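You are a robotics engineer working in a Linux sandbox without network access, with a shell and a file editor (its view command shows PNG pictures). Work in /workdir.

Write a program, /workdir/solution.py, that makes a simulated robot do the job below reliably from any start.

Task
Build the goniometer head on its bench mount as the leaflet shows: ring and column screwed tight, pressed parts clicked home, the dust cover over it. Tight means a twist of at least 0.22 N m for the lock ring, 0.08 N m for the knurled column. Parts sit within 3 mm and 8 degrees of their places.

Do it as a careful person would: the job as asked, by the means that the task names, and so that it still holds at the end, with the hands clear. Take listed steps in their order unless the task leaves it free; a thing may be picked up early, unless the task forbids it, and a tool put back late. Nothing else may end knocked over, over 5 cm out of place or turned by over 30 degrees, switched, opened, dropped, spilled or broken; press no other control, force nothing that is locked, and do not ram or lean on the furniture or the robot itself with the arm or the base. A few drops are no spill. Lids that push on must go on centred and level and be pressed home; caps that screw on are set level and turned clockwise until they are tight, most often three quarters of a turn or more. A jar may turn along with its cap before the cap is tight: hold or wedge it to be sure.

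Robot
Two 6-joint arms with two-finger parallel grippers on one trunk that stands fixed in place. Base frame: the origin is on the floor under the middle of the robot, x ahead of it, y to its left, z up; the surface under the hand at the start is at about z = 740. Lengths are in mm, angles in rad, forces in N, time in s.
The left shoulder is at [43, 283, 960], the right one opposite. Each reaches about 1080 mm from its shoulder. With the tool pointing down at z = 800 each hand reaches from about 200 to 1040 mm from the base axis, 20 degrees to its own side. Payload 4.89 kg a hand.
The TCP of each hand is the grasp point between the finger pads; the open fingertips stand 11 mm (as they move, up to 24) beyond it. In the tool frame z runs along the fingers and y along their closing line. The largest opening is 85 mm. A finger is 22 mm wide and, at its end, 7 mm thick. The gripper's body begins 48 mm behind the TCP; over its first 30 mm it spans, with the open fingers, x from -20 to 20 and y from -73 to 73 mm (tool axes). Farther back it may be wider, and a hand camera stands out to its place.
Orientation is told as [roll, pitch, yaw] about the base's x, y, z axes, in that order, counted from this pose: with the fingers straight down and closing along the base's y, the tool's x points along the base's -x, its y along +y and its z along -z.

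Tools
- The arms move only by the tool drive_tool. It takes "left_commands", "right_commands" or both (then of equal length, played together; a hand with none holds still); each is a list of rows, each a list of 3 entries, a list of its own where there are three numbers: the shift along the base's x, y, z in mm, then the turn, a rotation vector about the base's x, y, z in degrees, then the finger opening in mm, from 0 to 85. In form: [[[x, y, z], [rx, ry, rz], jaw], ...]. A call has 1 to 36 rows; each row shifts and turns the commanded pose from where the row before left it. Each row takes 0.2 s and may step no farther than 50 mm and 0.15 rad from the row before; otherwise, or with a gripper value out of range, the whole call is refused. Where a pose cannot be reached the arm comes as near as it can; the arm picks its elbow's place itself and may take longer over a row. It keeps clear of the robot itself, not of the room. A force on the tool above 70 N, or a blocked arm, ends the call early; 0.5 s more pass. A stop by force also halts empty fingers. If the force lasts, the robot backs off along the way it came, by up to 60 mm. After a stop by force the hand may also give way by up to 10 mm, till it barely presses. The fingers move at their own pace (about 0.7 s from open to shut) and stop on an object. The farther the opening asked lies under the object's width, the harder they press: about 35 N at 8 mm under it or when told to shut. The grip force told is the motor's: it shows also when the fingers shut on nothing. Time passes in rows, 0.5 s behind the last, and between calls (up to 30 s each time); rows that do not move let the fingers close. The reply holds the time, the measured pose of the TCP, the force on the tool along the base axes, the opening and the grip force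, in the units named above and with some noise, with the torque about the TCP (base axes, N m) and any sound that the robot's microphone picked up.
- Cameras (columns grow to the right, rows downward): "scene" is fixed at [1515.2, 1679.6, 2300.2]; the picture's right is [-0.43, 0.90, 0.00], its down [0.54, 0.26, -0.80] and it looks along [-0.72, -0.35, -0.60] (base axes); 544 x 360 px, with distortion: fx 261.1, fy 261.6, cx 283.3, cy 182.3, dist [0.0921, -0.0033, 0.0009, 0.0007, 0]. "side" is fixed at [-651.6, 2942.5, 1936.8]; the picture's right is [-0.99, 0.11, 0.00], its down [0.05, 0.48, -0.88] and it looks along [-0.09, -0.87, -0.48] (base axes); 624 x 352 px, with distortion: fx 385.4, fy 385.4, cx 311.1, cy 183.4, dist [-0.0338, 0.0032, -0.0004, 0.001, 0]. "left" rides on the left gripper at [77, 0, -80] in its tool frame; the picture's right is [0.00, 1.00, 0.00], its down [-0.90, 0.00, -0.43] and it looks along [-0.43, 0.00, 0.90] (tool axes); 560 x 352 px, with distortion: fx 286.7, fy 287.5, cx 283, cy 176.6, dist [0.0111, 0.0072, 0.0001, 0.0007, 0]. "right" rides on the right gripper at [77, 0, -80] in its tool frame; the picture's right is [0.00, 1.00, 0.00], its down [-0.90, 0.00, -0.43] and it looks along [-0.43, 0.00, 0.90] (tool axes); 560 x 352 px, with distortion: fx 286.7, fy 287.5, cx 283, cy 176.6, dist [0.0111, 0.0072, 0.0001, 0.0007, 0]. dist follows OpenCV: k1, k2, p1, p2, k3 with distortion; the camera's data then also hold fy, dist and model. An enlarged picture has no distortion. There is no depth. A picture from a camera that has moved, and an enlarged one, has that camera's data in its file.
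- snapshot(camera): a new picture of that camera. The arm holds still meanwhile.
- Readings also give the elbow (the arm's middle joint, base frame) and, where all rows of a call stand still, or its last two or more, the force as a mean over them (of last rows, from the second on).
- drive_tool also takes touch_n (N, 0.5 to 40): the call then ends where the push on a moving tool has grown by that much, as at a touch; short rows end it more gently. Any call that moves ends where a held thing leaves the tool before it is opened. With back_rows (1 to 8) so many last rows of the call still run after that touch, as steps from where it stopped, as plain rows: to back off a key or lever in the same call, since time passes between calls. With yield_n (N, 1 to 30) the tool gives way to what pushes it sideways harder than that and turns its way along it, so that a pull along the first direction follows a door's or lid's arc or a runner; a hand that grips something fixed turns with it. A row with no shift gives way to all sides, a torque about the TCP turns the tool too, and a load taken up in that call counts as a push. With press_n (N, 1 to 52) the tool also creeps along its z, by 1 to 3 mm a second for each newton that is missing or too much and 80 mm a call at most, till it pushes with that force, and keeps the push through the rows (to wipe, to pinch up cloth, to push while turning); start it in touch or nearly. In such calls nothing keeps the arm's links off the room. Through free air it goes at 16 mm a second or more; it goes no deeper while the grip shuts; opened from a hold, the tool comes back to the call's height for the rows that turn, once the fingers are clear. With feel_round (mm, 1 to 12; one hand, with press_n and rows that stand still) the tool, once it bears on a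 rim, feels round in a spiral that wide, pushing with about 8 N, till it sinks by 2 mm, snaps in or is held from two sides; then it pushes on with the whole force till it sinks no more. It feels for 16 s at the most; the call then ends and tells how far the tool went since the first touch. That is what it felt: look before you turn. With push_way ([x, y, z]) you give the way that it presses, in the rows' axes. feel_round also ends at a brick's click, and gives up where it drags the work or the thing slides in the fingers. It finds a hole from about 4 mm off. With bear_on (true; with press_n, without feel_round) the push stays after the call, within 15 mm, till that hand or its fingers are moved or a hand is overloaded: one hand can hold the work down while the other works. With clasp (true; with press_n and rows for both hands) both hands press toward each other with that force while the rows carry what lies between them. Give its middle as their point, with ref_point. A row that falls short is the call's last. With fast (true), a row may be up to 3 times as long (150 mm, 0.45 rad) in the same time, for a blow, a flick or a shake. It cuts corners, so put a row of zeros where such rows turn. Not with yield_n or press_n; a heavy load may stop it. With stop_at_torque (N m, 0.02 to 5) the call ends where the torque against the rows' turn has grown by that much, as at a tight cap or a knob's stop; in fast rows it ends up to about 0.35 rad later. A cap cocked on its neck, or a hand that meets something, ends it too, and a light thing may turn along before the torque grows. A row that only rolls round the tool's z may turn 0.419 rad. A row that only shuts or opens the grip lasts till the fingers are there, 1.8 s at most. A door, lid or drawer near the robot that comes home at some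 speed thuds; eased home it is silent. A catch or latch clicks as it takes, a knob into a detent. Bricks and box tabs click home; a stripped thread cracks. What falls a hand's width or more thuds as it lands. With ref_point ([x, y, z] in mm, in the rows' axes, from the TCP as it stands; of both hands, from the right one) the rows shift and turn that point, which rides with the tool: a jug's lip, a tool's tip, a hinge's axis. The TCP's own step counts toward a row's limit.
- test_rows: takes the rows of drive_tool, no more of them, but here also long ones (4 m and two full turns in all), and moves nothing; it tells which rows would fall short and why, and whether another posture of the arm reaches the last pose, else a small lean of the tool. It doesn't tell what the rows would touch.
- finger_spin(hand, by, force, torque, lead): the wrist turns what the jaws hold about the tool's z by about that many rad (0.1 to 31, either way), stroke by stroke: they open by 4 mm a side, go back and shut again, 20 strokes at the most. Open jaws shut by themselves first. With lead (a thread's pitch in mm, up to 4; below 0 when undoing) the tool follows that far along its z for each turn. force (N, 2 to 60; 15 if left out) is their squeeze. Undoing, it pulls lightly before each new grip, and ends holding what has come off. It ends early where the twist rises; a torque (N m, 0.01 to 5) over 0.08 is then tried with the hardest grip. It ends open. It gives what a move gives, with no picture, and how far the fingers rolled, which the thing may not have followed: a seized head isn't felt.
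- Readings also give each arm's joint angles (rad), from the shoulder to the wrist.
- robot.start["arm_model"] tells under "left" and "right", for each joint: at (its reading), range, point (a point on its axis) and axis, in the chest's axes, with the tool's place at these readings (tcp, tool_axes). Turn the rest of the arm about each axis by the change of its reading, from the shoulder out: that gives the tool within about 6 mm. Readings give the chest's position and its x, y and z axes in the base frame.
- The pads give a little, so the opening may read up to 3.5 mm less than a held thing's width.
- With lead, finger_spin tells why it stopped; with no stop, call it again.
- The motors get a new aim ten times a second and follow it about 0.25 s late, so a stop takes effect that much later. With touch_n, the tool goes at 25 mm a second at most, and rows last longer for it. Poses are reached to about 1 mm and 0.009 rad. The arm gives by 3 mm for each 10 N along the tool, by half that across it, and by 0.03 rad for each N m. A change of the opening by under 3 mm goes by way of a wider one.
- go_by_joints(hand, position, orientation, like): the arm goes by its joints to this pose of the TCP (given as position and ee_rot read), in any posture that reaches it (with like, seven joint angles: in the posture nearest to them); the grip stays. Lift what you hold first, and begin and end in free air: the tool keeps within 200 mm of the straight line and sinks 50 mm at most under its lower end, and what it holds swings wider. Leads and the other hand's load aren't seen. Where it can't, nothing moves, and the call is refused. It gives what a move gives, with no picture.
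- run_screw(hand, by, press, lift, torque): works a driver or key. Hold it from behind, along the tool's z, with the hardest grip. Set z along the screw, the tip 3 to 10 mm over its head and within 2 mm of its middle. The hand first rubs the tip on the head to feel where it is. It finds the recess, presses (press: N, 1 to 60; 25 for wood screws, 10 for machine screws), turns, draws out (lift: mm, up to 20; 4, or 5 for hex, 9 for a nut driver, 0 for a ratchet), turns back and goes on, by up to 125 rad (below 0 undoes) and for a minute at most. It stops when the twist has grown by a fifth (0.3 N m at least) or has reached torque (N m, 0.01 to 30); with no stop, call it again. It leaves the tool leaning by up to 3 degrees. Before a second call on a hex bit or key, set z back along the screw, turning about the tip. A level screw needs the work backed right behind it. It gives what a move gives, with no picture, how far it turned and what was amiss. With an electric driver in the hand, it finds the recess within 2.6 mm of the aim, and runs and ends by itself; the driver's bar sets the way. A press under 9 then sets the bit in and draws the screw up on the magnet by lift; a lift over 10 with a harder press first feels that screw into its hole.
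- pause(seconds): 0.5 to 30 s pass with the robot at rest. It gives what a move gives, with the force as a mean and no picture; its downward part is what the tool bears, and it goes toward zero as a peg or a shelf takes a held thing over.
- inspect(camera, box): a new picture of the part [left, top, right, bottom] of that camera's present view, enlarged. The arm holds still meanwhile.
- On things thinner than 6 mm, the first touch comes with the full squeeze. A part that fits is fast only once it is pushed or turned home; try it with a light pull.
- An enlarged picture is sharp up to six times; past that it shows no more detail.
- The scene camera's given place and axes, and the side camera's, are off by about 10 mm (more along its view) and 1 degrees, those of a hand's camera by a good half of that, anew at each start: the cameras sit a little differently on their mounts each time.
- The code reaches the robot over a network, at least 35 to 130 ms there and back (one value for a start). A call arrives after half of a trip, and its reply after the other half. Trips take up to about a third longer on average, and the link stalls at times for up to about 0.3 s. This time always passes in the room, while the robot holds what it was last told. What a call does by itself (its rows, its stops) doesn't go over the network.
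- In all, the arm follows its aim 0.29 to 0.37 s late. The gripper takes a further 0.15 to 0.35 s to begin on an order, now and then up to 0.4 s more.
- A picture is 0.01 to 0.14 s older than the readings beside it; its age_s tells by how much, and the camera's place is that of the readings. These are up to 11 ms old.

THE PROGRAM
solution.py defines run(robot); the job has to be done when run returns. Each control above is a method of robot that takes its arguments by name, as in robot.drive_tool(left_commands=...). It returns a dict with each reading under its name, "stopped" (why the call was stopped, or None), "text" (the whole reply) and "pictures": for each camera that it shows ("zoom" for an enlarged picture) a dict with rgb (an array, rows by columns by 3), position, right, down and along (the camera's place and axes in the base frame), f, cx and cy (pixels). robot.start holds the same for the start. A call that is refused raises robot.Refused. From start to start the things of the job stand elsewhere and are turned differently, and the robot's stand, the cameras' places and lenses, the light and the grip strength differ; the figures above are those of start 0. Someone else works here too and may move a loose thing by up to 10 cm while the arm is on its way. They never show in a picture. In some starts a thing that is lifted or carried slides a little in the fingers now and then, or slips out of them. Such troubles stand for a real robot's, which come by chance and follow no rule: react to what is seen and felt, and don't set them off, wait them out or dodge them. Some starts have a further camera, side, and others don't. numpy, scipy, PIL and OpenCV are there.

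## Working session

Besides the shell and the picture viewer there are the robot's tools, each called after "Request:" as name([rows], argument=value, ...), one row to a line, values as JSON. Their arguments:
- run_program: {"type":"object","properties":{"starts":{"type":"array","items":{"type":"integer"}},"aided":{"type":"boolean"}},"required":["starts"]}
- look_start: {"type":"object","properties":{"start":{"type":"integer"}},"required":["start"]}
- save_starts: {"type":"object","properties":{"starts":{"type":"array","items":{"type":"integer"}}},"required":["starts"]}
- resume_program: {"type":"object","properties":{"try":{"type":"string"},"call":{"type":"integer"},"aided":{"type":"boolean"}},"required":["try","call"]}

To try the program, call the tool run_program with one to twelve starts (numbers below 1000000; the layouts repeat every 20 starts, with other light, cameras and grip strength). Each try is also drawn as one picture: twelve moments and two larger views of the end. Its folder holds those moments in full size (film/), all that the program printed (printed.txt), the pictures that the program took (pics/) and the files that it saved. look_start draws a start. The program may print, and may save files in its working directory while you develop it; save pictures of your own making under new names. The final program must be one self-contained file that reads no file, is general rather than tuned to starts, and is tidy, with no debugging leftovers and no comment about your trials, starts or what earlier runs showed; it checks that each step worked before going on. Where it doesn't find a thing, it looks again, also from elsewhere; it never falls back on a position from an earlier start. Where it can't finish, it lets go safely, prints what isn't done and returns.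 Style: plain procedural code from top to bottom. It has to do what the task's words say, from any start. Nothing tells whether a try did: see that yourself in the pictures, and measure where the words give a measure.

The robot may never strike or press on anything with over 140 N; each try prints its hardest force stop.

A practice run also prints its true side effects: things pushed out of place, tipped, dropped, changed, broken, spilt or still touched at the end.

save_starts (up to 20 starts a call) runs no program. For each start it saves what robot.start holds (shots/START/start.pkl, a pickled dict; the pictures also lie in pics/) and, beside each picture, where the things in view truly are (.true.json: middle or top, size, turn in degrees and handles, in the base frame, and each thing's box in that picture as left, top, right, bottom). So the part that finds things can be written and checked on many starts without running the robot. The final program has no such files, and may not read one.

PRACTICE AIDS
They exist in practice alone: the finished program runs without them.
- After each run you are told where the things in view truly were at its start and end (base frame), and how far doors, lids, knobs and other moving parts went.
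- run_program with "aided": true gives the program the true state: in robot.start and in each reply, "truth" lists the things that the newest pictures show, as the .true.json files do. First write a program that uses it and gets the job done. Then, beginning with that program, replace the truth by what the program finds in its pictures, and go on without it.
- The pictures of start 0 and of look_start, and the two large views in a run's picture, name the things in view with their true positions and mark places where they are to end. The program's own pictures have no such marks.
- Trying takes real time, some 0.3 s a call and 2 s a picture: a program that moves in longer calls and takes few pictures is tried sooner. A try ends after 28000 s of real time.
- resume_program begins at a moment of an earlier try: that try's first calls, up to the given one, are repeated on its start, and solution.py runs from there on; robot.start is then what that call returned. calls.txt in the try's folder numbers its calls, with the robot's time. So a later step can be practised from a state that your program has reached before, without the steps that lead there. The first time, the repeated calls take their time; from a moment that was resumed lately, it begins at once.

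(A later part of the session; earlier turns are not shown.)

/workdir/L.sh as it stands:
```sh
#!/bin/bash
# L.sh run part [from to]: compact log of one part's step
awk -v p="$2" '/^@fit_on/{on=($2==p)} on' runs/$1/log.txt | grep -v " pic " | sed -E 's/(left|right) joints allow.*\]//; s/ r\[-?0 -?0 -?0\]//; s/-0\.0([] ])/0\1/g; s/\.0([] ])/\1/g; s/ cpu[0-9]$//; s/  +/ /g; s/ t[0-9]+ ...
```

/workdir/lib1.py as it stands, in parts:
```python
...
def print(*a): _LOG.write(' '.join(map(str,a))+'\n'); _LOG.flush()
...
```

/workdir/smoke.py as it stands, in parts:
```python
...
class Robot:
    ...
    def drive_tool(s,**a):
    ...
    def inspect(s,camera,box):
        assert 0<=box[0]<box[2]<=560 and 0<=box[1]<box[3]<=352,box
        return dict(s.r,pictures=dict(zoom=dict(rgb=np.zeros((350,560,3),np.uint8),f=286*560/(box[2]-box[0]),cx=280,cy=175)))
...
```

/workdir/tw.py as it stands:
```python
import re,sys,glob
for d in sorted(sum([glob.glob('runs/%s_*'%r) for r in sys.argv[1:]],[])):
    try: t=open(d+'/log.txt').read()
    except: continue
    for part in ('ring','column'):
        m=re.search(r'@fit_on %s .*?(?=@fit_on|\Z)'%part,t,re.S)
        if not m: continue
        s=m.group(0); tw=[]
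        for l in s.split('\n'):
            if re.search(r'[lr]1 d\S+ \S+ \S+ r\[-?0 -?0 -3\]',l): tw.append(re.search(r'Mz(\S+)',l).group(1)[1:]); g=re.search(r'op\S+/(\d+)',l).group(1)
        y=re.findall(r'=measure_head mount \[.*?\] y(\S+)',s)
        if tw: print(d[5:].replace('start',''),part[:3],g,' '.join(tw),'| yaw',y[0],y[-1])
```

Request:
run_program(starts=[261,262,264,267,268,271,272,273], aided=true)

```text
start 261: the program ran to its end; ended at 616 s after 156 calls; force stops 0; side effects: none; picture: runs/022_start261/film.png
truly, at the start (base frame, mm): head base middle [598.0, 173.0, 763.0], turned 119.0 degrees; lower slide middle [519.0, 268.0, 757.0], turned 47.0 degrees; upper slide middle [409.0, 83.0, 750.0], turned 178.0 degrees; orange sample pin middle [520.0, -230.0, 771.0], turned -90.0 degrees; dust cover middle [707.0, -294.0, 825.0], turned -167.0 degrees; lock ring middle [596.0, 255.0, 756.0], turned -168.0 degrees; rail plate middle [681.0, -96.0, 755.0], turned 81.0 degrees; stop pin middle [538.0, 208.0, 763.0], turned -128.0 degrees; stop pin middle [649.0, 18.0, 763.0], turned 152.0 degrees; knurled column middle [481.0, -184.0, 763.0], turned -52.0 degrees; pin cup middle [485.0, 1.0, 755.0], turned -76.0 degrees; bench mount middle [570.0, 20.0, 767.0], turned -90.0 degrees; goniometer head board middle [590.0, 20.0, 752.0], turned -90.0 degrees; goniometer head leaflet middle [862.0, 13.0, 873.0], turned -89.0 degrees
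truly, at the end (base frame, mm): head base middle [679.0, 77.0, 763.0], turned -90.0 degrees; lower slide middle [519.0, 268.0, 757.0], turned 47.0 degrees; upper slide middle [409.0, 83.0, 750.0], turned 178.0 degrees; orange sample pin middle [520.0, -230.0, 771.0], turned -90.0 degrees; dust cover middle [707.0, -295.0, 825.0], turned -167.0 degrees; lock ring middle [596.0, 255.0, 756.0], turned -168.0 degrees; rail plate middle [681.0, -96.0, 755.0], turned 81.0 degrees; stop pin middle [538.0, 208.0, 763.0], turned -128.0 degrees; stop pin middle [563.0, 139.0, 754.0], turned 95.0 degrees; knurled column middle [481.0, -184.0, 763.0], turned -52.0 degrees; bench mount middle [570.0, 20.0, 767.0], turned -90.0 degrees; goniometer head board middle [590.0, 20.0, 752.0], turned -90.0 degrees; goniometer head leaflet middle [862.0, 13.0, 873.0], turned -89.0 degrees
truly, parts that move: brown carton back top flap turns from 90 (shut) to 0 (open) degrees: 0 at the start, 0 to 0 on the way, 0 at the end
base: it has left the fingers
Not done: base, ring, rail, lower, pin1, upper, pin2, column, cup, sample, cover

start 262: the program ran to its end; ended at 1364 s after 674 calls; force stops 0; side effects: none; picture: runs/022_start262/film.png
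truly, at the start (base frame, mm): head base middle [708.0, -108.0, 763.0], turned 56.0 degrees; lower slide middle [615.0, 127.0, 757.0], turned -90.0 degrees; upper slide middle [568.0, 62.0, 758.0], turned -40.0 degrees; orange sample pin middle [520.0, -280.0, 771.0], turned -90.0 degrees; dust cover middle [663.0, -249.0, 828.0], turned -105.0 degrees; lock ring middle [469.0, 36.0, 756.0], turned 0.0 degrees; rail plate middle [711.0, 18.0, 755.0], turned 159.0 degrees; stop pin middle [414.0, 16.0, 755.0], turned 11.0 degrees; stop pin middle [475.0, -88.0, 763.0], turned 144.0 degrees; knurled column middle [754.0, -370.0, 755.0], turned 166.0 degrees; pin cup middle [650.0, 77.0, 755.0], turned 1.0 degrees; goniometer head leaflet middle [857.0, -85.0, 873.0], turned -90.0 degrees; bench mount middle [570.0, -30.0, 767.0], turned -90.0 degrees; goniometer head board middle [590.0, -30.0, 752.0], turned -90.0 degrees
truly, at the end (base frame, mm): head base middle [570.0, -30.0, 795.0], turned -92.0 degrees; lower slide middle [566.0, -30.0, 821.0], turned -92.0 degrees; upper slide middle [569.0, -30.0, 833.0], turned 87.0 degrees; orange sample pin middle [569.0, -30.0, 880.0], turned -90.0 degrees; dust cover middle [570.0, -31.0, 840.0], turned -106.0 degrees; lock ring middle [570.0, -30.0, 782.0], turned -22.0 degrees; rail plate middle [570.0, -26.0, 811.0], turned -90.0 degrees; stop pin middle [548.0, -30.0, 832.0], turned 8.0 degrees; stop pin middle [570.0, -9.0, 820.0], turned 67.0 degrees; knurled column middle [569.0, -30.0, 850.0], turned 153.0 degrees; pin cup middle [569.0, -30.0, 866.0], turned 3.0 degrees; bench mount middle [570.0, -30.0, 767.0], turned -91.0 degrees; goniometer head board middle [590.0, -30.0, 752.0], turned -90.0 degrees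; goniometer head leaflet middle [857.0, -85.0, 873.0], turned -90.0 degrees; laundry basket middle [435.0, 725.0, 785.0], turned 0.0 degrees; teal t-shirt middle [328.0, 722.0, 764.0]
truly, parts that move: brown carton back wall turns from 90 (shut) to 0 (open) degrees: 178 at the start, 178 to 178 on the way, 178 at the end; brown carton left wall turns from 90 (shut) to 0 (open) degrees: 2 at the start, 2 to 2 on the way, 2 at the end
rail: it has left the fingers
lower: it has left the fingers
upper: it has left the fingers
The head is built and covered.

start 264: the program ran to its end; ended at 1504 s after 749 calls; force stops 0; side effects: none; picture: runs/022_start264/film.png
truly, at the start (base frame, mm): head base middle [448.0, 164.0, 760.0], turned 59.0 degrees; lower slide middle [576.0, 176.0, 757.0], turned -5.0 degrees; upper slide middle [659.0, -100.0, 758.0], turned -24.0 degrees; orange sample pin middle [520.0, -280.0, 771.0], turned -90.0 degrees; dust cover middle [377.0, -258.0, 820.0], turned -15.0 degrees; lock ring middle [684.0, 121.0, 756.0], turned 120.0 degrees; rail plate middle [457.0, 1.0, 754.0], turned 176.0 degrees; stop pin middle [711.0, 47.0, 763.0], turned 75.0 degrees; stop pin middle [470.0, -359.0, 755.0], turned 148.0 degrees; knurled column middle [715.0, -7.0, 763.0], turned 83.0 degrees; bench mount middle [570.0, -30.0, 767.0], turned -90.0 degrees; goniometer head board middle [590.0, -30.0, 752.0], turned -90.0 degrees; goniometer head leaflet middle [852.0, 37.0, 873.0], turned -91.0 degrees
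truly, at the end (base frame, mm): head base middle [570.0, -30.0, 795.0], turned -89.0 degrees; lower slide middle [566.0, -30.0, 821.0], turned -92.0 degrees; upper slide middle [570.0, -30.0, 833.0], turned 87.0 degrees; orange sample pin middle [570.0, -31.0, 880.0], turned -79.0 degrees; dust cover middle [570.0, -31.0, 840.0], turned -16.0 degrees; lock ring middle [570.0, -30.0, 782.0], turned 94.0 degrees; rail plate middle [570.0, -26.0, 811.0], turned -91.0 degrees; stop pin middle [549.0, -29.0, 832.0], turned 122.0 degrees; stop pin middle [571.0, -9.0, 820.0], turned 72.0 degrees; knurled column middle [570.0, -30.0, 850.0], turned 87.0 degrees; pin cup middle [570.0, -30.0, 866.0], turned 104.0 degrees; bench mount middle [570.0, -30.0, 767.0], turned -91.0 degrees; goniometer head board middle [590.0, -30.0, 752.0], turned -90.0 degrees; goniometer head leaflet middle [852.0, 37.0, 873.0], turned -91.0 degrees; laundry basket middle [435.0, 725.0, 785.0], turned 0.0 degrees; teal t-shirt middle [328.0, 722.0, 764.0]
truly, parts that move: brown carton back wall turns from 90 (shut) to 0 (open) degrees: 178 at the start, 178 to 178 on the way, 178 at the end; brown carton left bottom flap turns from 90 (shut) to 0 (open) degrees: 0 at the start, 0 to 0 on the way, 0 at the end
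rail: it has left the fingers
pin2: it has left the fingers
pin2: the arm was stopped on its way
pin2: the arm was stopped on its way
pin2: the arm was stopped on its way
pin2: the arm was stopped on its way
pin2: the arm was stopped on its way
pin2: the arm was stopped on its way
pin2: the arm was stopped on its way
pin2: the arm was stopped on its way
pin2: the arm was stopped on its way
sample: it has left the fingers
The head is built and covered.

start 267: the program ran to its end; ended at 1177 s after 641 calls; force stops 0; side effects: none; picture: runs/022_start267/film.png
truly, at the start (base frame, mm): head base middle [666.0, 22.0, 763.0], turned 30.0 degrees; lower slide middle [398.0, -136.0, 749.0], turned -67.0 degrees; upper slide middle [533.0, 179.0, 758.0], turned 68.0 degrees; orange sample pin middle [520.0, -280.0, 771.0], turned -90.0 degrees; dust cover middle [617.0, -258.0, 828.0], turned -122.0 degrees; lock ring middle [473.0, 261.0, 756.0], turned -49.0 degrees; rail plate middle [418.0, -7.0, 747.0], turned 106.0 degrees; stop pin middle [436.0, 88.0, 755.0], turned 57.0 degrees; stop pin middle [555.0, -367.0, 755.0], turned -97.0 degrees; knurled column middle [596.0, 143.0, 763.0], turned 98.0 degrees; pin cup middle [738.0, -26.0, 749.0], turned -88.0 degrees; bench mount middle [570.0, -30.0, 767.0], turned -90.0 degrees; goniometer head board middle [590.0, -30.0, 752.0], turned -90.0 degrees; goniometer head leaflet middle [859.0, -40.0, 873.0], turned -92.0 degrees
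truly, at the end (base frame, mm): head base middle [570.0, -31.0, 795.0], turned -89.0 degrees; lower slide middle [566.0, -30.0, 821.0], turned -92.0 degrees; upper slide middle [570.0, -31.0, 833.0], turned 86.0 degrees; orange sample pin middle [569.0, -30.0, 880.0], turned -98.0 degrees; dust cover middle [569.0, -31.0, 840.0], turned -128.0 degrees; lock ring middle [570.0, -31.0, 782.0], turned -28.0 degrees; rail plate middle [570.0, -27.0, 811.0], turned -91.0 degrees; stop pin middle [549.0, -30.0, 832.0], turned 159.0 degrees; stop pin middle [571.0, -9.0, 820.0], turned -159.0 degrees; knurled column middle [570.0, -31.0, 850.0], turned 99.0 degrees; pin cup middle [570.0, -31.0, 866.0], turned -126.0 degrees; bench mount middle [570.0, -31.0, 767.0], turned -91.0 degrees; goniometer head board middle [590.0, -30.0, 752.0], turned -90.0 degrees; goniometer head leaflet middle [859.0, -40.0, 873.0], turned -92.0 degrees; laundry basket middle [435.0, 725.0, 785.0], turned 0.0 degrees; teal t-shirt middle [329.0, 722.0, 764.0]
truly, parts that move: brown carton back top flap turns from 90 (shut) to 0 (open) degrees: 0 at the start, 0 to 0 on the way, 0 at the end
ring: it has left the fingers
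pin1: it has left the fingers
sample: it has left the fingers
The head is built and covered.

start 268: the program ran to its end; ended at 1327 s after 721 calls; force stops 0; side effects: none; picture: runs/022_start268/film.png
truly, at the start (base frame, mm): head base middle [389.0, 161.0, 755.0], turned 7.0 degrees; lower slide middle [689.0, 94.0, 757.0], turned -93.0 degrees; upper slide middle [551.0, 266.0, 758.0], turned -17.0 degrees; orange sample pin middle [520.0, -230.0, 771.0], turned -90.0 degrees; dust cover middle [350.0, -219.0, 820.0], turned -137.0 degrees; lock ring middle [488.0, 207.0, 756.0], turned 2.0 degrees; rail plate middle [645.0, -126.0, 755.0], turned -76.0 degrees; stop pin middle [587.0, -302.0, 755.0], turned 35.0 degrees; stop pin middle [650.0, -213.0, 763.0], turned -129.0 degrees; knurled column middle [543.0, -148.0, 763.0], turned 129.0 degrees; pin cup middle [508.0, -211.0, 755.0], turned 0.0 degrees; bench mount middle [570.0, 20.0, 767.0], turned -90.0 degrees; goniometer head board middle [590.0, 20.0, 752.0], turned -90.0 degrees; goniometer head leaflet middle [867.0, 40.0, 873.0], turned -90.0 degrees
truly, at the end (base frame, mm): lower slide middle [566.0, 20.0, 821.0], turned -93.0 degrees; upper slide middle [570.0, 20.0, 833.0], turned 86.0 degrees; orange sample pin middle [570.0, 20.0, 880.0], turned -85.0 degrees; dust cover middle [569.0, 19.0, 840.0], turned -139.0 degrees; lock ring middle [570.0, 20.0, 782.0], turned -15.0 degrees; rail plate middle [570.0, 24.0, 811.0], turned -92.0 degrees; stop pin middle [548.0, 21.0, 832.0], turned -58.0 degrees; stop pin middle [571.0, 41.0, 820.0], turned 156.0 degrees; knurled column middle [570.0, 20.0, 850.0], turned 110.0 degrees; pin cup middle [570.0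, 20.0, 866.0], turned 30.0 degrees; bench mount middle [570.0, 20.0, 767.0], turned -92.0 degrees; goniometer head board middle [590.0, 20.0, 752.0], turned -90.0 degrees; goniometer head leaflet middle [867.0, 40.0, 873.0], turned -90.0 degrees
base: it has left the fingers
column: it has left the fingers
cup: it has left the fingers
sample: it has left the fingers
cover: it has left the fingers
The head is built and covered.

start 271: the program ran to its end; ended at 1556 s after 794 calls; force stops 0; side effects: none; picture: runs/022_start271/film.png
truly, at the start (base frame, mm): head base middle [817.0, -41.0, 763.0], turned -97.0 degrees; lower slide middle [574.0, -85.0, 757.0], turned 136.0 degrees; upper slide middle [766.0, 119.0, 758.0], turned 116.0 degrees; orange sample pin middle [620.0, -280.0, 771.0], turned -90.0 degrees; dust cover middle [705.0, -236.0, 828.0], turned 51.0 degrees; lock ring middle [728.0, 218.0, 756.0], turned -91.0 degrees; rail plate middle [815.0, 259.0, 755.0], turned 91.0 degrees; stop pin middle [782.0, -1.0, 763.0], turned 69.0 degrees; knurled column middle [598.0, -364.0, 755.0], turned -43.0 degrees; bench mount middle [670.0, -30.0, 767.0], turned -90.0 degrees; goniometer head board middle [690.0, -30.0, 752.0], turned -90.0 degrees; goniometer head leaflet middle [962.0, -77.0, 873.0], turned -90.0 degrees
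truly, at the end (base frame, mm): head base middle [670.0, -30.0, 795.0], turned -106.0 degrees; lower slide middle [666.0, -28.0, 821.0], turned -106.0 degrees; upper slide middle [669.0, -29.0, 833.0], turned -106.0 degrees; orange sample pin middle [670.0, -29.0, 880.0], turned -73.0 degrees; dust cover middle [670.0, -30.0, 840.0], turned 52.0 degrees; lock ring middle [670.0, -30.0, 782.0], turned -129.0 degrees; rail plate middle [671.0, -26.0, 811.0], turned -104.0 degrees; stop pin middle [675.0, -9.0, 820.0], turned -16.0 degrees; stop pin middle [649.0, -24.0, 832.0], turned -120.0 degrees; knurled column middle [669.0, -29.0, 850.0], turned -39.0 degrees; pin cup middle [669.0, -29.0, 866.0], turned -94.0 degrees; bench mount middle [670.0, -30.0, 767.0], turned -104.0 degrees; goniometer head board middle [690.0, -30.0, 752.0], turned -90.0 degrees; goniometer head leaflet middle [962.0, -77.0, 873.0], turned -90.0 degrees; teal t-shirt middle [428.0, 722.0, 764.0]; laundry basket middle [535.0, 725.0, 785.0], turned 0.0 degrees
base: it has slid in the fingers
rail: it has left the fingers
lower: it has left the fingers
pin1: it has left the fingers
upper: it has left the fingers
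sample: it has left the fingers
The head is built and covered.

start 272: the program ran to its end; ended at 1196 s after 533 calls; force stops 0; side effects: none; picture: runs/022_start272/film.png
truly, at the start (base frame, mm): head base middle [707.0, 309.0, 763.0], turned 42.0 degrees; lower slide middle [379.0, 244.0, 749.0], turned 29.0 degrees; upper slide middle [466.0, 104.0, 750.0], turned -48.0 degrees; orange sample pin middle [570.0, -230.0, 771.0], turned -90.0 degrees; dust cover middle [426.0, -95.0, 820.0], turned 125.0 degrees; lock ring middle [549.0, 117.0, 756.0], turned 104.0 degrees; rail plate middle [464.0, 0.0, 747.0], turned 162.0 degrees; stop pin middle [551.0, -169.0, 763.0], turned -1.0 degrees; stop pin middle [635.0, 159.0, 763.0], turned -36.0 degrees; knurled column middle [637.0, 220.0, 763.0], turned 102.0 degrees; pin cup middle [589.0, -315.0, 747.0], turned 100.0 degrees; bench mount middle [620.0, 20.0, 767.0], turned -90.0 degrees; goniometer head board middle [640.0, 20.0, 752.0], turned -90.0 degrees
truly, at the end (base frame, mm): head base middle [619.0, 20.0, 795.0], turned -90.0 degrees; lower slide middle [615.0, 20.0, 821.0], turned -90.0 degrees; upper slide middle [615.0, -51.0, 758.0], turned -153.0 degrees; orange sample pin middle [570.0, -230.0, 771.0], turned -90.0 degrees; dust cover middle [426.0, -95.0, 820.0], turned 125.0 degrees; lock ring middle [620.0, 20.0, 782.0], turned 29.0 degrees; rail plate middle [619.0, 24.0, 811.0], turned -90.0 degrees; stop pin middle [551.0, -169.0, 763.0], turned -1.0 degrees; stop pin middle [620.0, 42.0, 820.0], turned -99.0 degrees; knurled column middle [637.0, 220.0, 763.0], turned 102.0 degrees; pin cup middle [589.0, -315.0, 747.0], turned 100.0 degrees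; bench mount middle [620.0, 20.0, 767.0], turned -90.0 degrees; goniometer head board middle [640.0, 20.0, 752.0], turned -90.0 degrees; goniometer head leaflet middle [910.0, 15.0, 873.0], turned -91.0 degrees
base: it has left the fingers
base: it is not where it was
upper: it has left the fingers
Not done: upper, pin2, column, cup, sample, cover

start 273: the program ran to its end; ended at 1306 s after 676 calls; force stops 0; side effects: none; picture: runs/022_start273/film.png
truly, at the start (base frame, mm): head base middle [713.0, 82.0, 763.0], turned 105.0 degrees; lower slide middle [498.0, 267.0, 755.0], turned -151.0 degrees; upper slide middle [684.0, -97.0, 758.0], turned 156.0 degrees; orange sample pin middle [570.0, -230.0, 771.0], turned -90.0 degrees; dust cover middle [694.0, -350.0, 820.0], turned 52.0 degrees; lock ring middle [649.0, 187.0, 756.0], turned -20.0 degrees; rail plate middle [503.0, -84.0, 754.0], turned -11.0 degrees; stop pin middle [625.0, -135.0, 763.0], turned -156.0 degrees; knurled column middle [768.0, -240.0, 763.0], turned 27.0 degrees; pin cup middle [499.0, -191.0, 747.0], turned 52.0 degrees; bench mount middle [620.0, 20.0, 767.0], turned -90.0 degrees; goniometer head board middle [640.0, 20.0, 752.0], turned -90.0 degrees; goniometer head leaflet middle [900.0, 50.0, 873.0], turned -90.0 degrees
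truly, at the end (base frame, mm): head base middle [619.0, 19.0, 795.0], turned -92.0 degrees; lower slide middle [615.0, 19.0, 821.0], turned -91.0 degrees; upper slide middle [618.0, 19.0, 833.0], turned -91.0 degrees; orange sample pin middle [618.0, 19.0, 880.0], turned -94.0 degrees; dust cover middle [618.0, 19.0, 840.0], turned 51.0 degrees; lock ring middle [619.0, 19.0, 782.0], turned 84.0 degrees; rail plate middle [619.0, 23.0, 811.0], turned -91.0 degrees; stop pin middle [619.0, 40.0, 820.0], turned -95.0 degrees; stop pin middle [597.0, 19.0, 832.0], turned 6.0 degrees; knurled column middle [618.0, 19.0, 850.0], turned 22.0 degrees; pin cup middle [618.0, 19.0, 866.0], turned 54.0 degrees; bench mount middle [619.0, 19.0, 767.0], turned -91.0 degrees; goniometer head board middle [640.0, 20.0, 752.0], turned -90.0 degrees; goniometer head leaflet middle [900.0, 50.0, 873.0], turned -90.0 degrees
truly, parts that move: brown carton left wall turns from 90 (shut) to 0 (open) degrees: 2 at the start, 2 to 2 on the way, 2 at the end
ring: it has left the fingers
ring: the fingers did not close on it
pin2: it has left the fingers
cup: it has left the fingers
The head is built and covered.
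```

```bash
cd /workdir; F='^ *(=identify|=plan|=pick|@survey|=set_aside|!|=where|=slide|DROP|=search|=insert)'; ./L.sh 022_start261 base | grep -E "$F" | cut -c1-120 | head -24; echo; ./L.sh 022_start272 upper | grep -E "$F" | cut -c1-120 | head -22; echo;  grep -h "=search_head" runs/022_*/log.txt | cut -c1-120; python3 tw.py 022
```

```text
 =identify base [597.9 173.2 748] y-151.6 ERR[-0.1 0.2 0] dyaw-0.6 tilt0/0
 =plan left w26+12 tip[0 0 8] yaw-149/2 lean0/0
 =pick True held [0.1 0 31.9] [0 0 0] ERR[-0.5 -0.4 0] dyaw-0.8 tilt0/0
 DROP base [577.2 25.1 806.4] y0 t0.2
 !insert Setback('it has left the fingers')
 =where_on_head None
 =search_head [570 20.2 780.7] y165.3 t178.4 ERR[-109.4 -56.9 2.7] dyaw165.3 tilt178/0 cpu10
 =plan None cpu18
 =plan None cpu17
 =set_aside False cpu35
 =identify pin [649.1 18.1 748] y-2 ERR[0.1 0.1 0] dyaw116 tilt0/0
 =plan left w12+12 tip[0 0 19.5] yaw-13/0 lean0/0
 =pick True held [1.1 -0.5 44.1] [0 0 0] ERR[-0.8 -0.8 -0.1] dyaw115.9 tilt0/1
 =set_aside True
 =search_head [570 20.1 780.6] y173.9 t178.1 ERR[-109.4 -57.1 2.6] dyaw173.9 tilt178/0 cpu10
 =plan None cpu18
 =plan None cpu17
 =set_aside False cpu35
 =identify cup [485.1 1.1 748] y-8.4 ERR[0.1 0.1 0] dyaw-22.4 tilt0/0
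 =plan left w18+12 tip[0 0 2] yaw-7/0 lean0/0
 =pick True held [-0.2 0.1 26.2] [0 0 0] ERR[0.4 0.3 -0.3] dyaw-22.5 tilt0/0
 =set_aside True
 =search_head [570 19.6 779.1] y175.7 ERR[-108 -56.2 1.2] dyaw175.7 tilt174/0 cpu10
 =plan None cpu17

 =identify upper [465.6 103.6 740] y-138.3 ERR[-0.4 -0.4 0] dyaw179.7 tilt0/0
 =plan left w30+12 tip[0 0 7.8] yaw-48/89 lean0/0
 =pick True held [0.4 0.1 31.5] [0 0 -0.2] ERR[-0.3 -0.2 0.1] dyaw-179.9 tilt0/0
 DROP upper [624.7 9.7 847.4] y-0.3 t0.2
 !slide_on Setback('it has left the fingers')
 =where_on_head None
 =search_head False cpu12
 @survey 
 =identify upper [617.9 -56.3 766.1] y-152.9 ERR[0.5 -0.6 -0.4] dyaw-89.9 tilt148/148 cpu16
 =plan None
 =plan None
 =plan right w30+12 tip[0 -6 7] yaw-62/90 lean12/45
 =pick False 
 =set_aside True
 =identify upper [617.8 -56.1 766.1] y27 ERR[0.4 -0.4 -0.4] dyaw90 tilt148/148 cpu14
 =plan None
 =plan None
 =plan right w30+12 tip[0 6 7] yaw117/-90 lean12/45
 =pick False 
 =set_aside True
 @survey 
 =identify upper [617.5 -56.1 766.1] y-152.7 ERR[0.1 -0.4 -0.4] dyaw-89.7 tilt148/148 cpu15

 =search_head [570.0 20.2 780.7] y165.3 t178.4 ERR[-109.4 -56.9 2.7] dyaw165.3 tilt178/0 cpu10
 =search_head [570.0 20.1 780.6] y173.9 t178.1 ERR[-109.4 -57.1 2.6] dyaw173.9 tilt178/0 cpu10
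 =search_head [570.0 19.6 779.1] y175.7 t174.0 ERR[-108.0 -56.2 1.2] dyaw175.7 tilt174/0 cpu10
 =search_head [570.2 20.1 780.4] y-177.4 t178.5 ERR[-109.1 -57.2 2.4] dyaw-177.4 tilt179/0 cpu10
 =search_head [570.0 19.4 779.8] y146.6 t175.7 ERR[-109.2 -56.5 1.9] dyaw146.6 tilt176/0 cpu9
 =search_head [570.3 20.1 780.1] y142.1 t178.8 ERR[-109.0 -57.0 2.1] dyaw142.1 tilt179/0 cpu10
 =search_head [569.9 19.7 779.0] y82.1 t173.3 ERR[-107.7 -56.2 1.1] dyaw82.1 tilt173/0 cpu10
 =search_head [570.2 20.7 770.8] y6.1 t166.5 ERR[-108.5 -52.8 -6.8] dyaw6.1 tilt166/0 cpu10
 =search_head [570.0 20.1 780.8] y161.1 t178.0 ERR[-109.5 -57.0 2.9] dyaw161.1 tilt178/0 cpu9
 =search_head [570.0 19.9 780.2] y138.5 t179.0 ERR[-109.3 -57.2 2.2] dyaw138.5 tilt179/0 cpu10
 =search_head [570.2 19.5 779.0] y23.3 t174.1 ERR[-108.5 -55.9 1.1] dyaw23.3 tilt174/0 cpu7
 =search_head False cpu12
 =search_head False cpu15
 =search_head False cpu10
 =search_head False cpu7
 =search_head False cpu8
 =search_head [572.8 10.9 835.2] y2.6 t1.1 ERR[-0.5 -0.3 0.2] dyaw156.6 tilt1/0 cpu14
 =search_head False cpu10
 =search_head [656.0 22.4 764.0] y120.7 t101.8 ERR[9.0 4.0 -9.5] dyaw81.7 tilt102/20 cpu12
 =search_head [656.4 22.9 763.2] y121.0 t101.8 ERR[9.4 4.4 -10.3] dyaw82.0 tilt102/20 cpu12
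 =search_head False cpu12
 =search_head False cpu9
 =search_head False cpu7
 =search_head False cpu12
 =search_head False cpu7
 =search_head False cpu8
022_262 rin 30 .21 .25 .29 .34 .38 .40 .48 .55 | yaw -0.0 -0.4
022_262 col 31 .11 .15 .14 .16 .24 | yaw -0.5 -0.5
022_264 rin 22 .27 .23 .31 .38 .44 .45 | yaw -0.1 -0.3
022_264 col 22 .12 .13 .15 .10 .24 .23 | yaw -0.5 -0.5
022_267 rin 24 .15 .19 .25 .40 .42 .44 .48 | yaw -0.1 -0.3
022_267 col 24 .13 .14 .15 .15 .26 | yaw -0.6 -0.7
022_268 rin 43 .24 .23 .10 .41 .22 .41 .52 .41 | yaw -0.2 -2.1
022_268 col 43 .15 .12 .14 .15 .30 | yaw -2.3 -2.5
022_271 rin 34 .04 .16 .33 .30 .23 .34 .41 .09 .13 .27 .10 .17 .11 .37 .35 .45 | yaw -0.0 2.3
022_271 col 35 .12 .13 .14 .17 .18 .23 | yaw -14.3 -14.4
022_272 rin 41 .25 .16 .31 .27 .39 .39 .44 .49 | yaw -0.0 -0.4
022_273 rin 40 .22 .15 .37 .33 .47 .45 .20 .45 .51 .59 | yaw -0.1 -1.1
022_273 col 40 .13 .15 .16 .16 .33 | yaw -1.2 -1.4
```

```bash
cd /workdir; grep -m3 -B3 "arm was stopped" runs/022_start264/log.txt | cut -c1-420; grep -E "@fit_on|=measure_head" runs/022_start271/log.txt | sed -E 's/ERR.*//; s/=measure_head mount//; s/@fit_on//; s/ t[0-9.]+ .*//' | tr '\n' ' ' | sed 's/  */ /g' | cut -c1-900
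```

```text
 @pick pin2
  #413 t809 r12 d[-253.2 -383.0 70.0] r[0 0 -0] j85  > [432.2 -419.2 1062.9]  F[-0.1 0.3 -0.5] Mz0.05 op85.4/0 
  #414 t814 l23 d[229.8 -472.3 -257.4] r[40 36 -74] j24  > [642.3 -19.6 1039.0]  F[-0.2 0.5 0.7] Mz-0.01 op24.5/0 left hand out of reach, approached as far as the arm can: row 12 (row 12: joint 3 at its end (1 is at the shoulder); short by 40.0 mm and 0.122 rad)
 !pick Setback('the arm was stopped on its way')
--
  #422 t841 r4 d[0.0 0.0 162.7] r[-0 -0 -0] j24  > [643.5 47.2 950.0]  F[0.3 -1.2 -0.2] Mz-0.02 op24.2/0 
  #423 t845 r16 d[-213.8 -466.6 110.0] r[67 -38 -81] j85  > [430.8 -420.5 1060.1]  F[0.4 0.5 0.2] Mz0.03 op85.1/0 
  #424 t850 l23 d[230.0 -472.0 -257.4] r[40 36 -74] j24  > [642.5 -17.2 1043.0]  F[-0.1 -0.4 0.1] Mz0.00 op24.3/0 left hand out of reach, approached as far as the arm can: row 12 (row 12: joint 3 at its end (1 is at the shoulder); short by 38.0 mm and 0.122 rad)
 !pick Setback('the arm was stopped on its way')
--
 @pick pin2
  #454 t912 r12 d[-253.5 -382.7 70.0] r[0 0 0] j85  > [427.5 -418.6 1062.8]  F[-0.2 -0.6 -0.1] Mz0.02 op85.1/0 
  #455 t917 l23 d[230.0 -472.4 -257.4] r[40 36 -74] j24  > [643.5 -18.5 1039.8]  F[0.7 0.1 -0.1] Mz0.00 op24.5/0 left hand out of reach, approached as far as the arm can: row 12 (row 12: joint 3 at its end (1 is at the shoulder); short by 40.0 mm and 0.122 rad)
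 !pick Setback('the arm was stopped on its way')
 base [669.8 -29.4 748.0] y0.0 [669.9 -29.7 748.0] y0.0 ring [669.9 -29.7 748.0] y-0.0 [670.1 -30.1 748.0] y-0.0 [669.2 -28.7 748.0] y2.3 rail [669.3 -29.3 748.0] y1.7 [669.4 -28.7 748.0] y-14.0 [669.3 -29.0 748.0] y-14.0 lower [669.0 -29.1 748.0] y-14.3 [669.2 -28.9 748.0] y-14.2 [669.2 -29.5 748.0] y-14.2 [668.9 -29.4 748.0] y-14.2 pin1 [669.3 -29.4 748.0] y-14.0 [669.1 -29.4 748.0] y-13.9 [669.3 -29.4 748.0] y-14.0 [669.1 -29.3 748.0] y-13.9 upper [669.1 -29.5 748.0] y-14.3 [669.4 -29.1 748.0] y-14.2 pin2 [668.7 -29.4 748.0] y-14.2 [669.4 -29.2 748.0] y-14.3 column [669.5 -29.2 748.0] y-14.3 [669.2 -29.5 748.0] y-14.3 [669.3 -29.3 748.0] y-14.4 cup [669.3 -29.5 748.0] y-14.4 [669.0 -29.5 748.0] y-14.5 sample [669.3 -29.6 748.0] y-14.4 [669.5 -29.6 748.0] y-14.5 cover [669.2 -29.4 748.0] y-14.3 [669.6 -29.7 748.0] y-14.3 
```

```bash
cd /workdir; ./L.sh 022_start271 rail | sed -n 10,60p | cut -c1-175; ./L.sh 022_start271 ring | awk '/@screw_tight/{on=1} on' | tail -34 | cut -c1-130
```

```text
 ~ [0.7, 0.7]
 #194 l5 d[1.8 0.1 -30.3] j62 > [814.8 260.2 783] F[-0.1 -0.3 -0.4] Mz-0.01 op62.0/0 
 #195 l3 d[0.1 -0.6 0.6] j62 > [815.1 259 783.2] F[-0.3 0.7 0.1] Mz-0.02 op62.0/0 
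 #196 l6 d[0 0 -13.5] j62 touch_n=4 > [815.2 258.9 769.1] F[0.1 -0.7 0.3] Mz-0.04 op62.0/0 
 #197 l3 d[-0.2 0.3 0.6] j62 > [815.2 258.9 769.1] F[0.3 -0.5 -0.9] Mz-0.03 op62.0/0 
 #198 l1 j0 > [815 259.4 769.3] F[1 0.5 -0.3] Mz-0.01 op50.1/35 
 ~ [0.72, 0.77]
 #200 l5 d[0 0 24] j0 > [815.3 259.6 792.9] F[-0.6 0.3 -0.1] Mz0.00 op50.1/35 
 =pick True held [-0.3 4.1 21.3] [0 0 -0.1] ERR[0.7 -0.5 -0.4] dyaw-0.3 tilt0/1
 @insert 
 #201 LOST 0.5, 960] | chest axes: [[1.0, -0.0001, 0.0003], [0.0001, 1.0, 0.0004], [-0.0003, -0.0004, 1]] | stopped in row 26 (left hand): the held thing left the tool; t
 !insert Setback('it has left the fingers')
 @back_off 
 #202 l1 j29 > [642.7 0.7 850] F[-0.1 0.5 -1.1] Mz0.02 op28.7/0 
 #203 l4 d[0.1 0 24] j29 > [641.2 0.5 874.6] F[-0.6 0 -1.1] Mz0.01 op28.7/0 
 #204 l2 d[0 0 76] j29 > [643.1 -0.9 950.2] F[0.5 -0.1 -0.9] Mz0.02 op28.7/0 
 =back_off None
 @where_on_head 
 #205 l7 d[36.2 -25.2 -87] j85 > [678.2 -24.8 863.3] F[0.1 -0.1 0.2] Mz-0.03 op85.4/0 
 @measure_head 
 ~ [0.58]
 =measure_head mount [669.3 -29.3 748] y1.7 ERR[0.3 -0.3 0] dyaw15.7 tilt0/0 | ring [669.3 -29.3 774] y1.7 t0 ERR[0.3 -0.3 0.5] dyaw40.7 tilt0/0
 ~ [0.17, 0.18, 0.15, 0.16, 0.15]
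 =where_on_head None
 @search_head 
 #207 l24 d[-248.5 445.2 197] r[0 -0 160] j85 > [429.4 420.6 1059.9] F[-0.1 0.5 0.2] Mz0.01 op85.4/0 
 #208 r16 d[179.3 480.7 -70] j85 > [610.2 60.7 987.2] F[-0.2 0.3 0] Mz0.00 op85.0/0 
 #210 r8 d[89 -119.9 2.8] j85 > [698.9 -59.3 991.6] F[-0.2 0 -1.2] Mz0.00 op85.0/0 
 ~ [0.46, 0.5, 0.33, 0.38, 0.4, 0.37, 0.24, 0.41, 0.62, 0.26, 0.32, 0.32, 0.4]
 =search_head [656 22.4 764] y120.7 t101.8 ERR[9 4 -9.5] dyaw81.7 tilt102/20 cpu12
 @plan rail
 =plan None
 @plan rail
 =plan None
 @set_aside 
 @plan rail
 =plan None
 @plan rail
 =plan None
 =set_aside False
 @search_head 
 #212 r8 d[-90 120 0] j85 > [607.2 61.3 991.7] F[0 1 0.4] Mz0.01 op85.0/0 
 #214 r8 d[92.1 -120.4 -1.5] j85 > [700.7 -58.8 990.1] F[-0.4 -0.8 0.4] Mz0.01 op85.0/0 
 ~ [0.47, 0.37, 0.35, 0.34, 0.32, 0.4, 0.41, 0.32, 0.3, 0.24, 0.2, 0.63, 0.42]
 =search_head [656.4 22.9 763.2] y121 t101.8 ERR[9.4 4.4 -10.3] dyaw82 tilt102/20 cpu12
 @plan rail
 =plan None
 @plan rail
 =plan None
 @set_aside 
 @plan rail
 #161 l14 r[0 0 327] j59 > [670.3 -30.3 797.8] F[-0.8 0.3 -0.1] Mz0.01 op59.2/0 
 #162 l3 d[0.5 0.2 1.3] j59 touch_n=4 > [670.3 -30.2 798.9] F[0 0.9 0.1] Mz0.03 op59.2/0 
 #163 l1 j0 > [670.3 -30.2 799.2] F[-1.8 -0.4 0.6] Mz-0.05 op50.1/34 
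 #164 l1 d[0 0 -1.2] j0 > [670.3 -30.2 799.1] F[-2.2 -1.1 3.9] Mz-0.02 op50.1/35 
 #165 l36 d[0 0 -0.3] r[0 0 -103] j0 stop_at_torque=0.17300000000000001 > [670.3 -30.1 798.7] F[1.1 0.1 -0.5] Mz0.03 op50.1/35 
 #166 l36 d[0 0 -0.3] r[0 0 -103] j0 stop_at_torque=0.17300000000000001 > [670.3 -30.2 798.6] F[-0.1 1.1 0.6] Mz-0.12 op50.1/35 st
 #167 l1 r[-0 0 -3] j0 > [670.3 -30.1 798.5] F[0.4 -1.9 -0.3] Mz0.04 op50.1/34 
 #168 l1 r[-0 0 -3] j0 > [670.3 -30.1 798.5] F[0 -0.4 0.3] Mz0.16 op50.1/35 
 #169 l1 r[-0 0 -3] j0 > [670.2 -30.1 798.4] F[0.5 2 0.7] Mz0.33 op50.1/35 
 #170 l1 r[-0 0 -3] j0 > [670.3 -30 798] F[-0.7 2.6 0.2] Mz0.30 op50.1/35 
 #171 l1 r[-0 0 -3] j0 > [670.7 -30.3 797.8] F[0 1.8 -0.1] Mz0.23 op50.1/35 
 #172 l1 r[-0 0 -3] j0 > [670.7 -30.3 797.6] F[-1.2 -0.6 -0.4] Mz0.34 op50.1/35 
 #173 l1 r[-0 0 -3] j0 > [670.8 -30.4 797.5] F[0.7 1 -0.1] Mz0.41 op50.1/35 
 #174 l1 r[-0 0 -3] j0 > [670.8 -30.5 797.6] F[-0.3 -2.7 -0.7] Mz0.09 op50.1/35 
 #175 l1 r[-0 0 -3] j0 > [670.3 -30.2 797.6] F[3.2 0.5 0.4] Mz0.13 op50.1/35 
 #176 l1 r[-0 0 -3] j0 > [670.3 -30.2 797.5] F[-0.6 0.3 0.2] Mz0.27 op50.1/35 
 #177 l1 r[-0 0 -3] j0 > [670.4 -30.3 797.5] F[-2 -3.2 0] Mz0.10 op50.1/35 
 #178 l1 r[-0 0 -3] j0 > [669.9 -30 797.4] F[-1.7 -3 0.2] Mz0.17 op50.1/35 
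 #179 l1 r[-0 0 -3] j0 > [670 -29.9 797.6] F[-0.2 0.2 -0.1] Mz0.11 op50.1/34 
 #180 l1 r[-0 0 -3] j0 > [670.2 -30 797.7] F[-2 0 0.4] Mz0.37 op50.1/35 
 #181 l1 r[-0 0 -3] j0 > [670.1 -30 798.2] F[-0.7 -0.5 -0.6] Mz0.35 op49.8/34 
 #182 l1 r[-0 0 -3] j0 > [670.2 -30.2 798.3] F[-1.8 0.1 -0.5] Mz0.45 op49.8/34 
 #183 l1 j59 > [670.2 -30.2 798.4] F[0.2 -0.3 -0.1] Mz0.01 op59.2/0 
 #184 l5 d[0 0 24] j59 > [670.3 -30.4 822.3] F[-0.9 -0.8 0.3] Mz0.01 op59.2/0 
 =screw_tight True
 @where_on_head 
 #185 l1 d[0 0 7.4] j59 > [670.8 -30.2 830.4] F[0.5 -0.2 0.2] Mz-0.02 op59.2/0 
 #186 l5 d[-6.9 7.5 25] j85 > [664.3 -20.9 854] F[0.3 -0.2 -0.8] Mz0.03 op85.2/0 
 @measure_head 
 ~ [0.51]
 =measure_head mount [669.2 -28.7 748] y2.3 ERR[0.2 0.3 0] dyaw16.3 tilt0/0 | base [669.2 -28.7 780] y2.3 t0 ERR[0.2 0.3 0] dyaw18
 ~ [0.76, 0.76, 0.47, 0.47, 0.47]
 =where_on_head [-0.1 0.1 0.3] truth: ERR[0.2 0.3 0.5] dyaw41.3 tilt0/0
=fit_on True
```

```bash
cd /workdir; cat > exp_t.py <<'E'
import numpy as np
JAW,PUSH=%s,%s
def run(robot):
    hand='left'
    def yaws():
        t=robot.inspect(camera=hand,box=[100,100,460,325])['truth']
        return [next((x['yaw'] for x in t if x['name']==n),None) for n in ('lock ring','bench mount')]
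    def go(dz,deg,n=1,**k): return robot.drive_tool(**{hand+'_commands':[[[0,0,dz],[0,0,-deg],JAW]]*n},**k)
    print('before',yaws()); r=go(0,0); print(r[hand+'_grip_force'],r[hand+'_opening'])
    for _ in range(3):
        r=go(-0.008,2.87,36,stop_at_torque=0.17)
        if r['stopped']: break
    print('start',yaws(),r[hand+'_grip_force'])
    if PUSH: r=go(-PUSH,0)
    for k in range(3):
        out=[]
        for i in range(4):
            r=go(0,2.87); out.append('%%.2f/%%.0f'%%(r[hand+'_moment'][2],r[hand+'_contact_force'][2]))
        print(*out,yaws())
E
python3 -c "open('solution.py','w').write(open('exp_t.py').read()%(44.5,0))"; sed -n 162,164p runs/022_start271/calls.txt; grep -B8 -m1 "arm was stopped" runs/022_start264/log.txt | grep -E "=identify|=plan" | cut -c1-150
```

```text
162 338.4 s drive_tool
163 340.5 s drive_tool
164 341.5 s drive_tool
 =identify pin [650.9 10.6 753.9] y-78.5 t89.8 ERR[0.0 0.7 -0.1] dyaw-176.5 tilt90/90 cpu3
 =plan left w12+12 tip[-3.0 0.2 18.2] yaw-81/-4 lean44/44 cpu2
```

Request:
resume_program(try="022_start271", call=162, aided=true)

```text
start 271: the program ran to its end; ended at 348 s after 21 calls; force stops 0; side effects: none; picture: runs/023_start271/film.png
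truly, at the start (base frame, mm): head base middle [817.0, -41.0, 763.0], turned -97.0 degrees; lower slide middle [574.0, -85.0, 757.0], turned 136.0 degrees; upper slide middle [766.0, 119.0, 758.0], turned 116.0 degrees; orange sample pin middle [620.0, -280.0, 771.0], turned -90.0 degrees; dust cover middle [705.0, -236.0, 828.0], turned 51.0 degrees; lock ring middle [728.0, 218.0, 756.0], turned -91.0 degrees; rail plate middle [815.0, 259.0, 755.0], turned 91.0 degrees; stop pin middle [782.0, -1.0, 763.0], turned 69.0 degrees; knurled column middle [598.0, -364.0, 755.0], turned -43.0 degrees; bench mount middle [670.0, -30.0, 767.0], turned -90.0 degrees; goniometer head board middle [690.0, -30.0, 752.0], turned -90.0 degrees; goniometer head leaflet middle [962.0, -77.0, 873.0], turned -90.0 degrees
truly, at the end (base frame, mm): head base middle [669.0, -28.0, 795.0], turned -85.0 degrees; lower slide middle [574.0, -85.0, 757.0], turned 136.0 degrees; upper slide middle [766.0, 119.0, 758.0], turned 116.0 degrees; orange sample pin middle [620.0, -280.0, 771.0], turned -90.0 degrees; dust cover middle [705.0, -236.0, 828.0], turned 51.0 degrees; lock ring middle [669.0, -28.0, 786.0], turned -100.0 degrees; rail plate middle [815.0, 259.0, 755.0], turned 91.0 degrees; stop pin middle [782.0, -1.0, 763.0], turned 69.0 degrees; stop pin middle [511.0, -169.0, 755.0], turned -22.0 degrees; knurled column middle [598.0, -364.0, 755.0], turned -43.0 degrees; bench mount middle [669.0, -28.0, 767.0], turned -83.0 degrees; goniometer head board middle [690.0, -30.0, 752.0], turned -90.0 degrees; goniometer head leaflet middle [962.0, -77.0, 873.0], turned -90.0 degrees
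before [-100.0, -83.0]
0.0 44.9
start [-100.0, -83.0] 0.0
-0.01/-0 0.00/-1 0.03/0 0.00/0 [-100.0, -83.0]
-0.02/-0 -0.03/-0 -0.02/0 0.02/1 [-100.0, -83.0]
-0.02/0 0.01/-1 -0.02/1 -0.01/0 [-100.0, -83.0]
```

```bash
cd /workdir; ls; wc -l src/*.py; cat ed.py; cat mk.sh
```

```text
D.pkl
L.sh
MC.sh
__pycache__
c1.py
c10.py
c2.py
c3.py
c4.py
c5.py
c6.py
c7.py
c8.py
c9.py
cal0.py
cal1.py
cal2.py
dev.py
dims.py
e1.py
e10.py
e2.py
e3.py
e4.py
e5.py
e6.py
e7.py
e8.py
e9.py
ed.py
exp_t.py
f1.py
f10.py
f11.py
f12.py
f2.py
f3.py
f4.py
f5.py
f6.py
f7.py
f8.py
f9.py
lay.py
lib0.py
lib1.py
lib2.py
mc.py
mc_a.txt
mc_b.txt
mem.txt
mk.sh
mkf.py
models.py
mont.py
o1.txt
o2.txt
p.out
p1.py
par.sh
pics
q1.py
q2.py
q3.py
q4.py
q5.py
q6.py
rp.py
runs
s1.py
s2.py
short.sh
shots
smoke.py
sol_dev_bak.py
solution.py
src
src_bak1
src_bak2
src_bak3
src_old
start0
tail.py
tb.py
tw.py
v
v.png
vis.py
w1.py
w10.py
w11.py
w12.py
w13.py
w14.py
w15.py
w16.py
w2.py
w3.py
w4.py
w5.py
w6.py
w7.py
w8.py
w9.py
  195 src/a_geometry.py
  199 src/b_vision.py
  281 src/c_finding.py
  235 src/d_motion.py
  200 src/e_looking.py
  256 src/f_handling.py
  391 src/g_assembly.py
 1757 total
def sub(f,*pairs):
    s=open(f).read()
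    for a,b in pairs:
        assert s.count(a)==1,(f,a,s.count(a)); s=s.replace(a,b)
    open(f,'w').write(s)
def block(f,start,end,new):
    s=open(f).read(); a=s.index(start); b=s.index(end,a) if end else len(s)
    open(f,'w').write(s[:a]+new+s[b:])
A,B,C,D,E,F,G=['/workdir/src/%s.py'%n for n in 'a_geometry b_vision c_finding d_motion e_looking f_handling g_assembly'.split()]
#!/bin/bash
# mk.sh [state.pkl] : dev solution with logging
cat src/*.py tail.py > solution.py
if [ -n "$1" ]; then python3 - "$1" <<'P'
import sys,base64,pickle
b=open(sys.argv[1],'rb').read(); s=open('solution.py').read()
open('solution.py','w').write(s.replace('_RESUME = None','_RESUME = %r'%base64.b64encode(b)))
print('resume at call',pickle.loads(b)['n'])
P
fi
python3 -m py_compile solution.py
```

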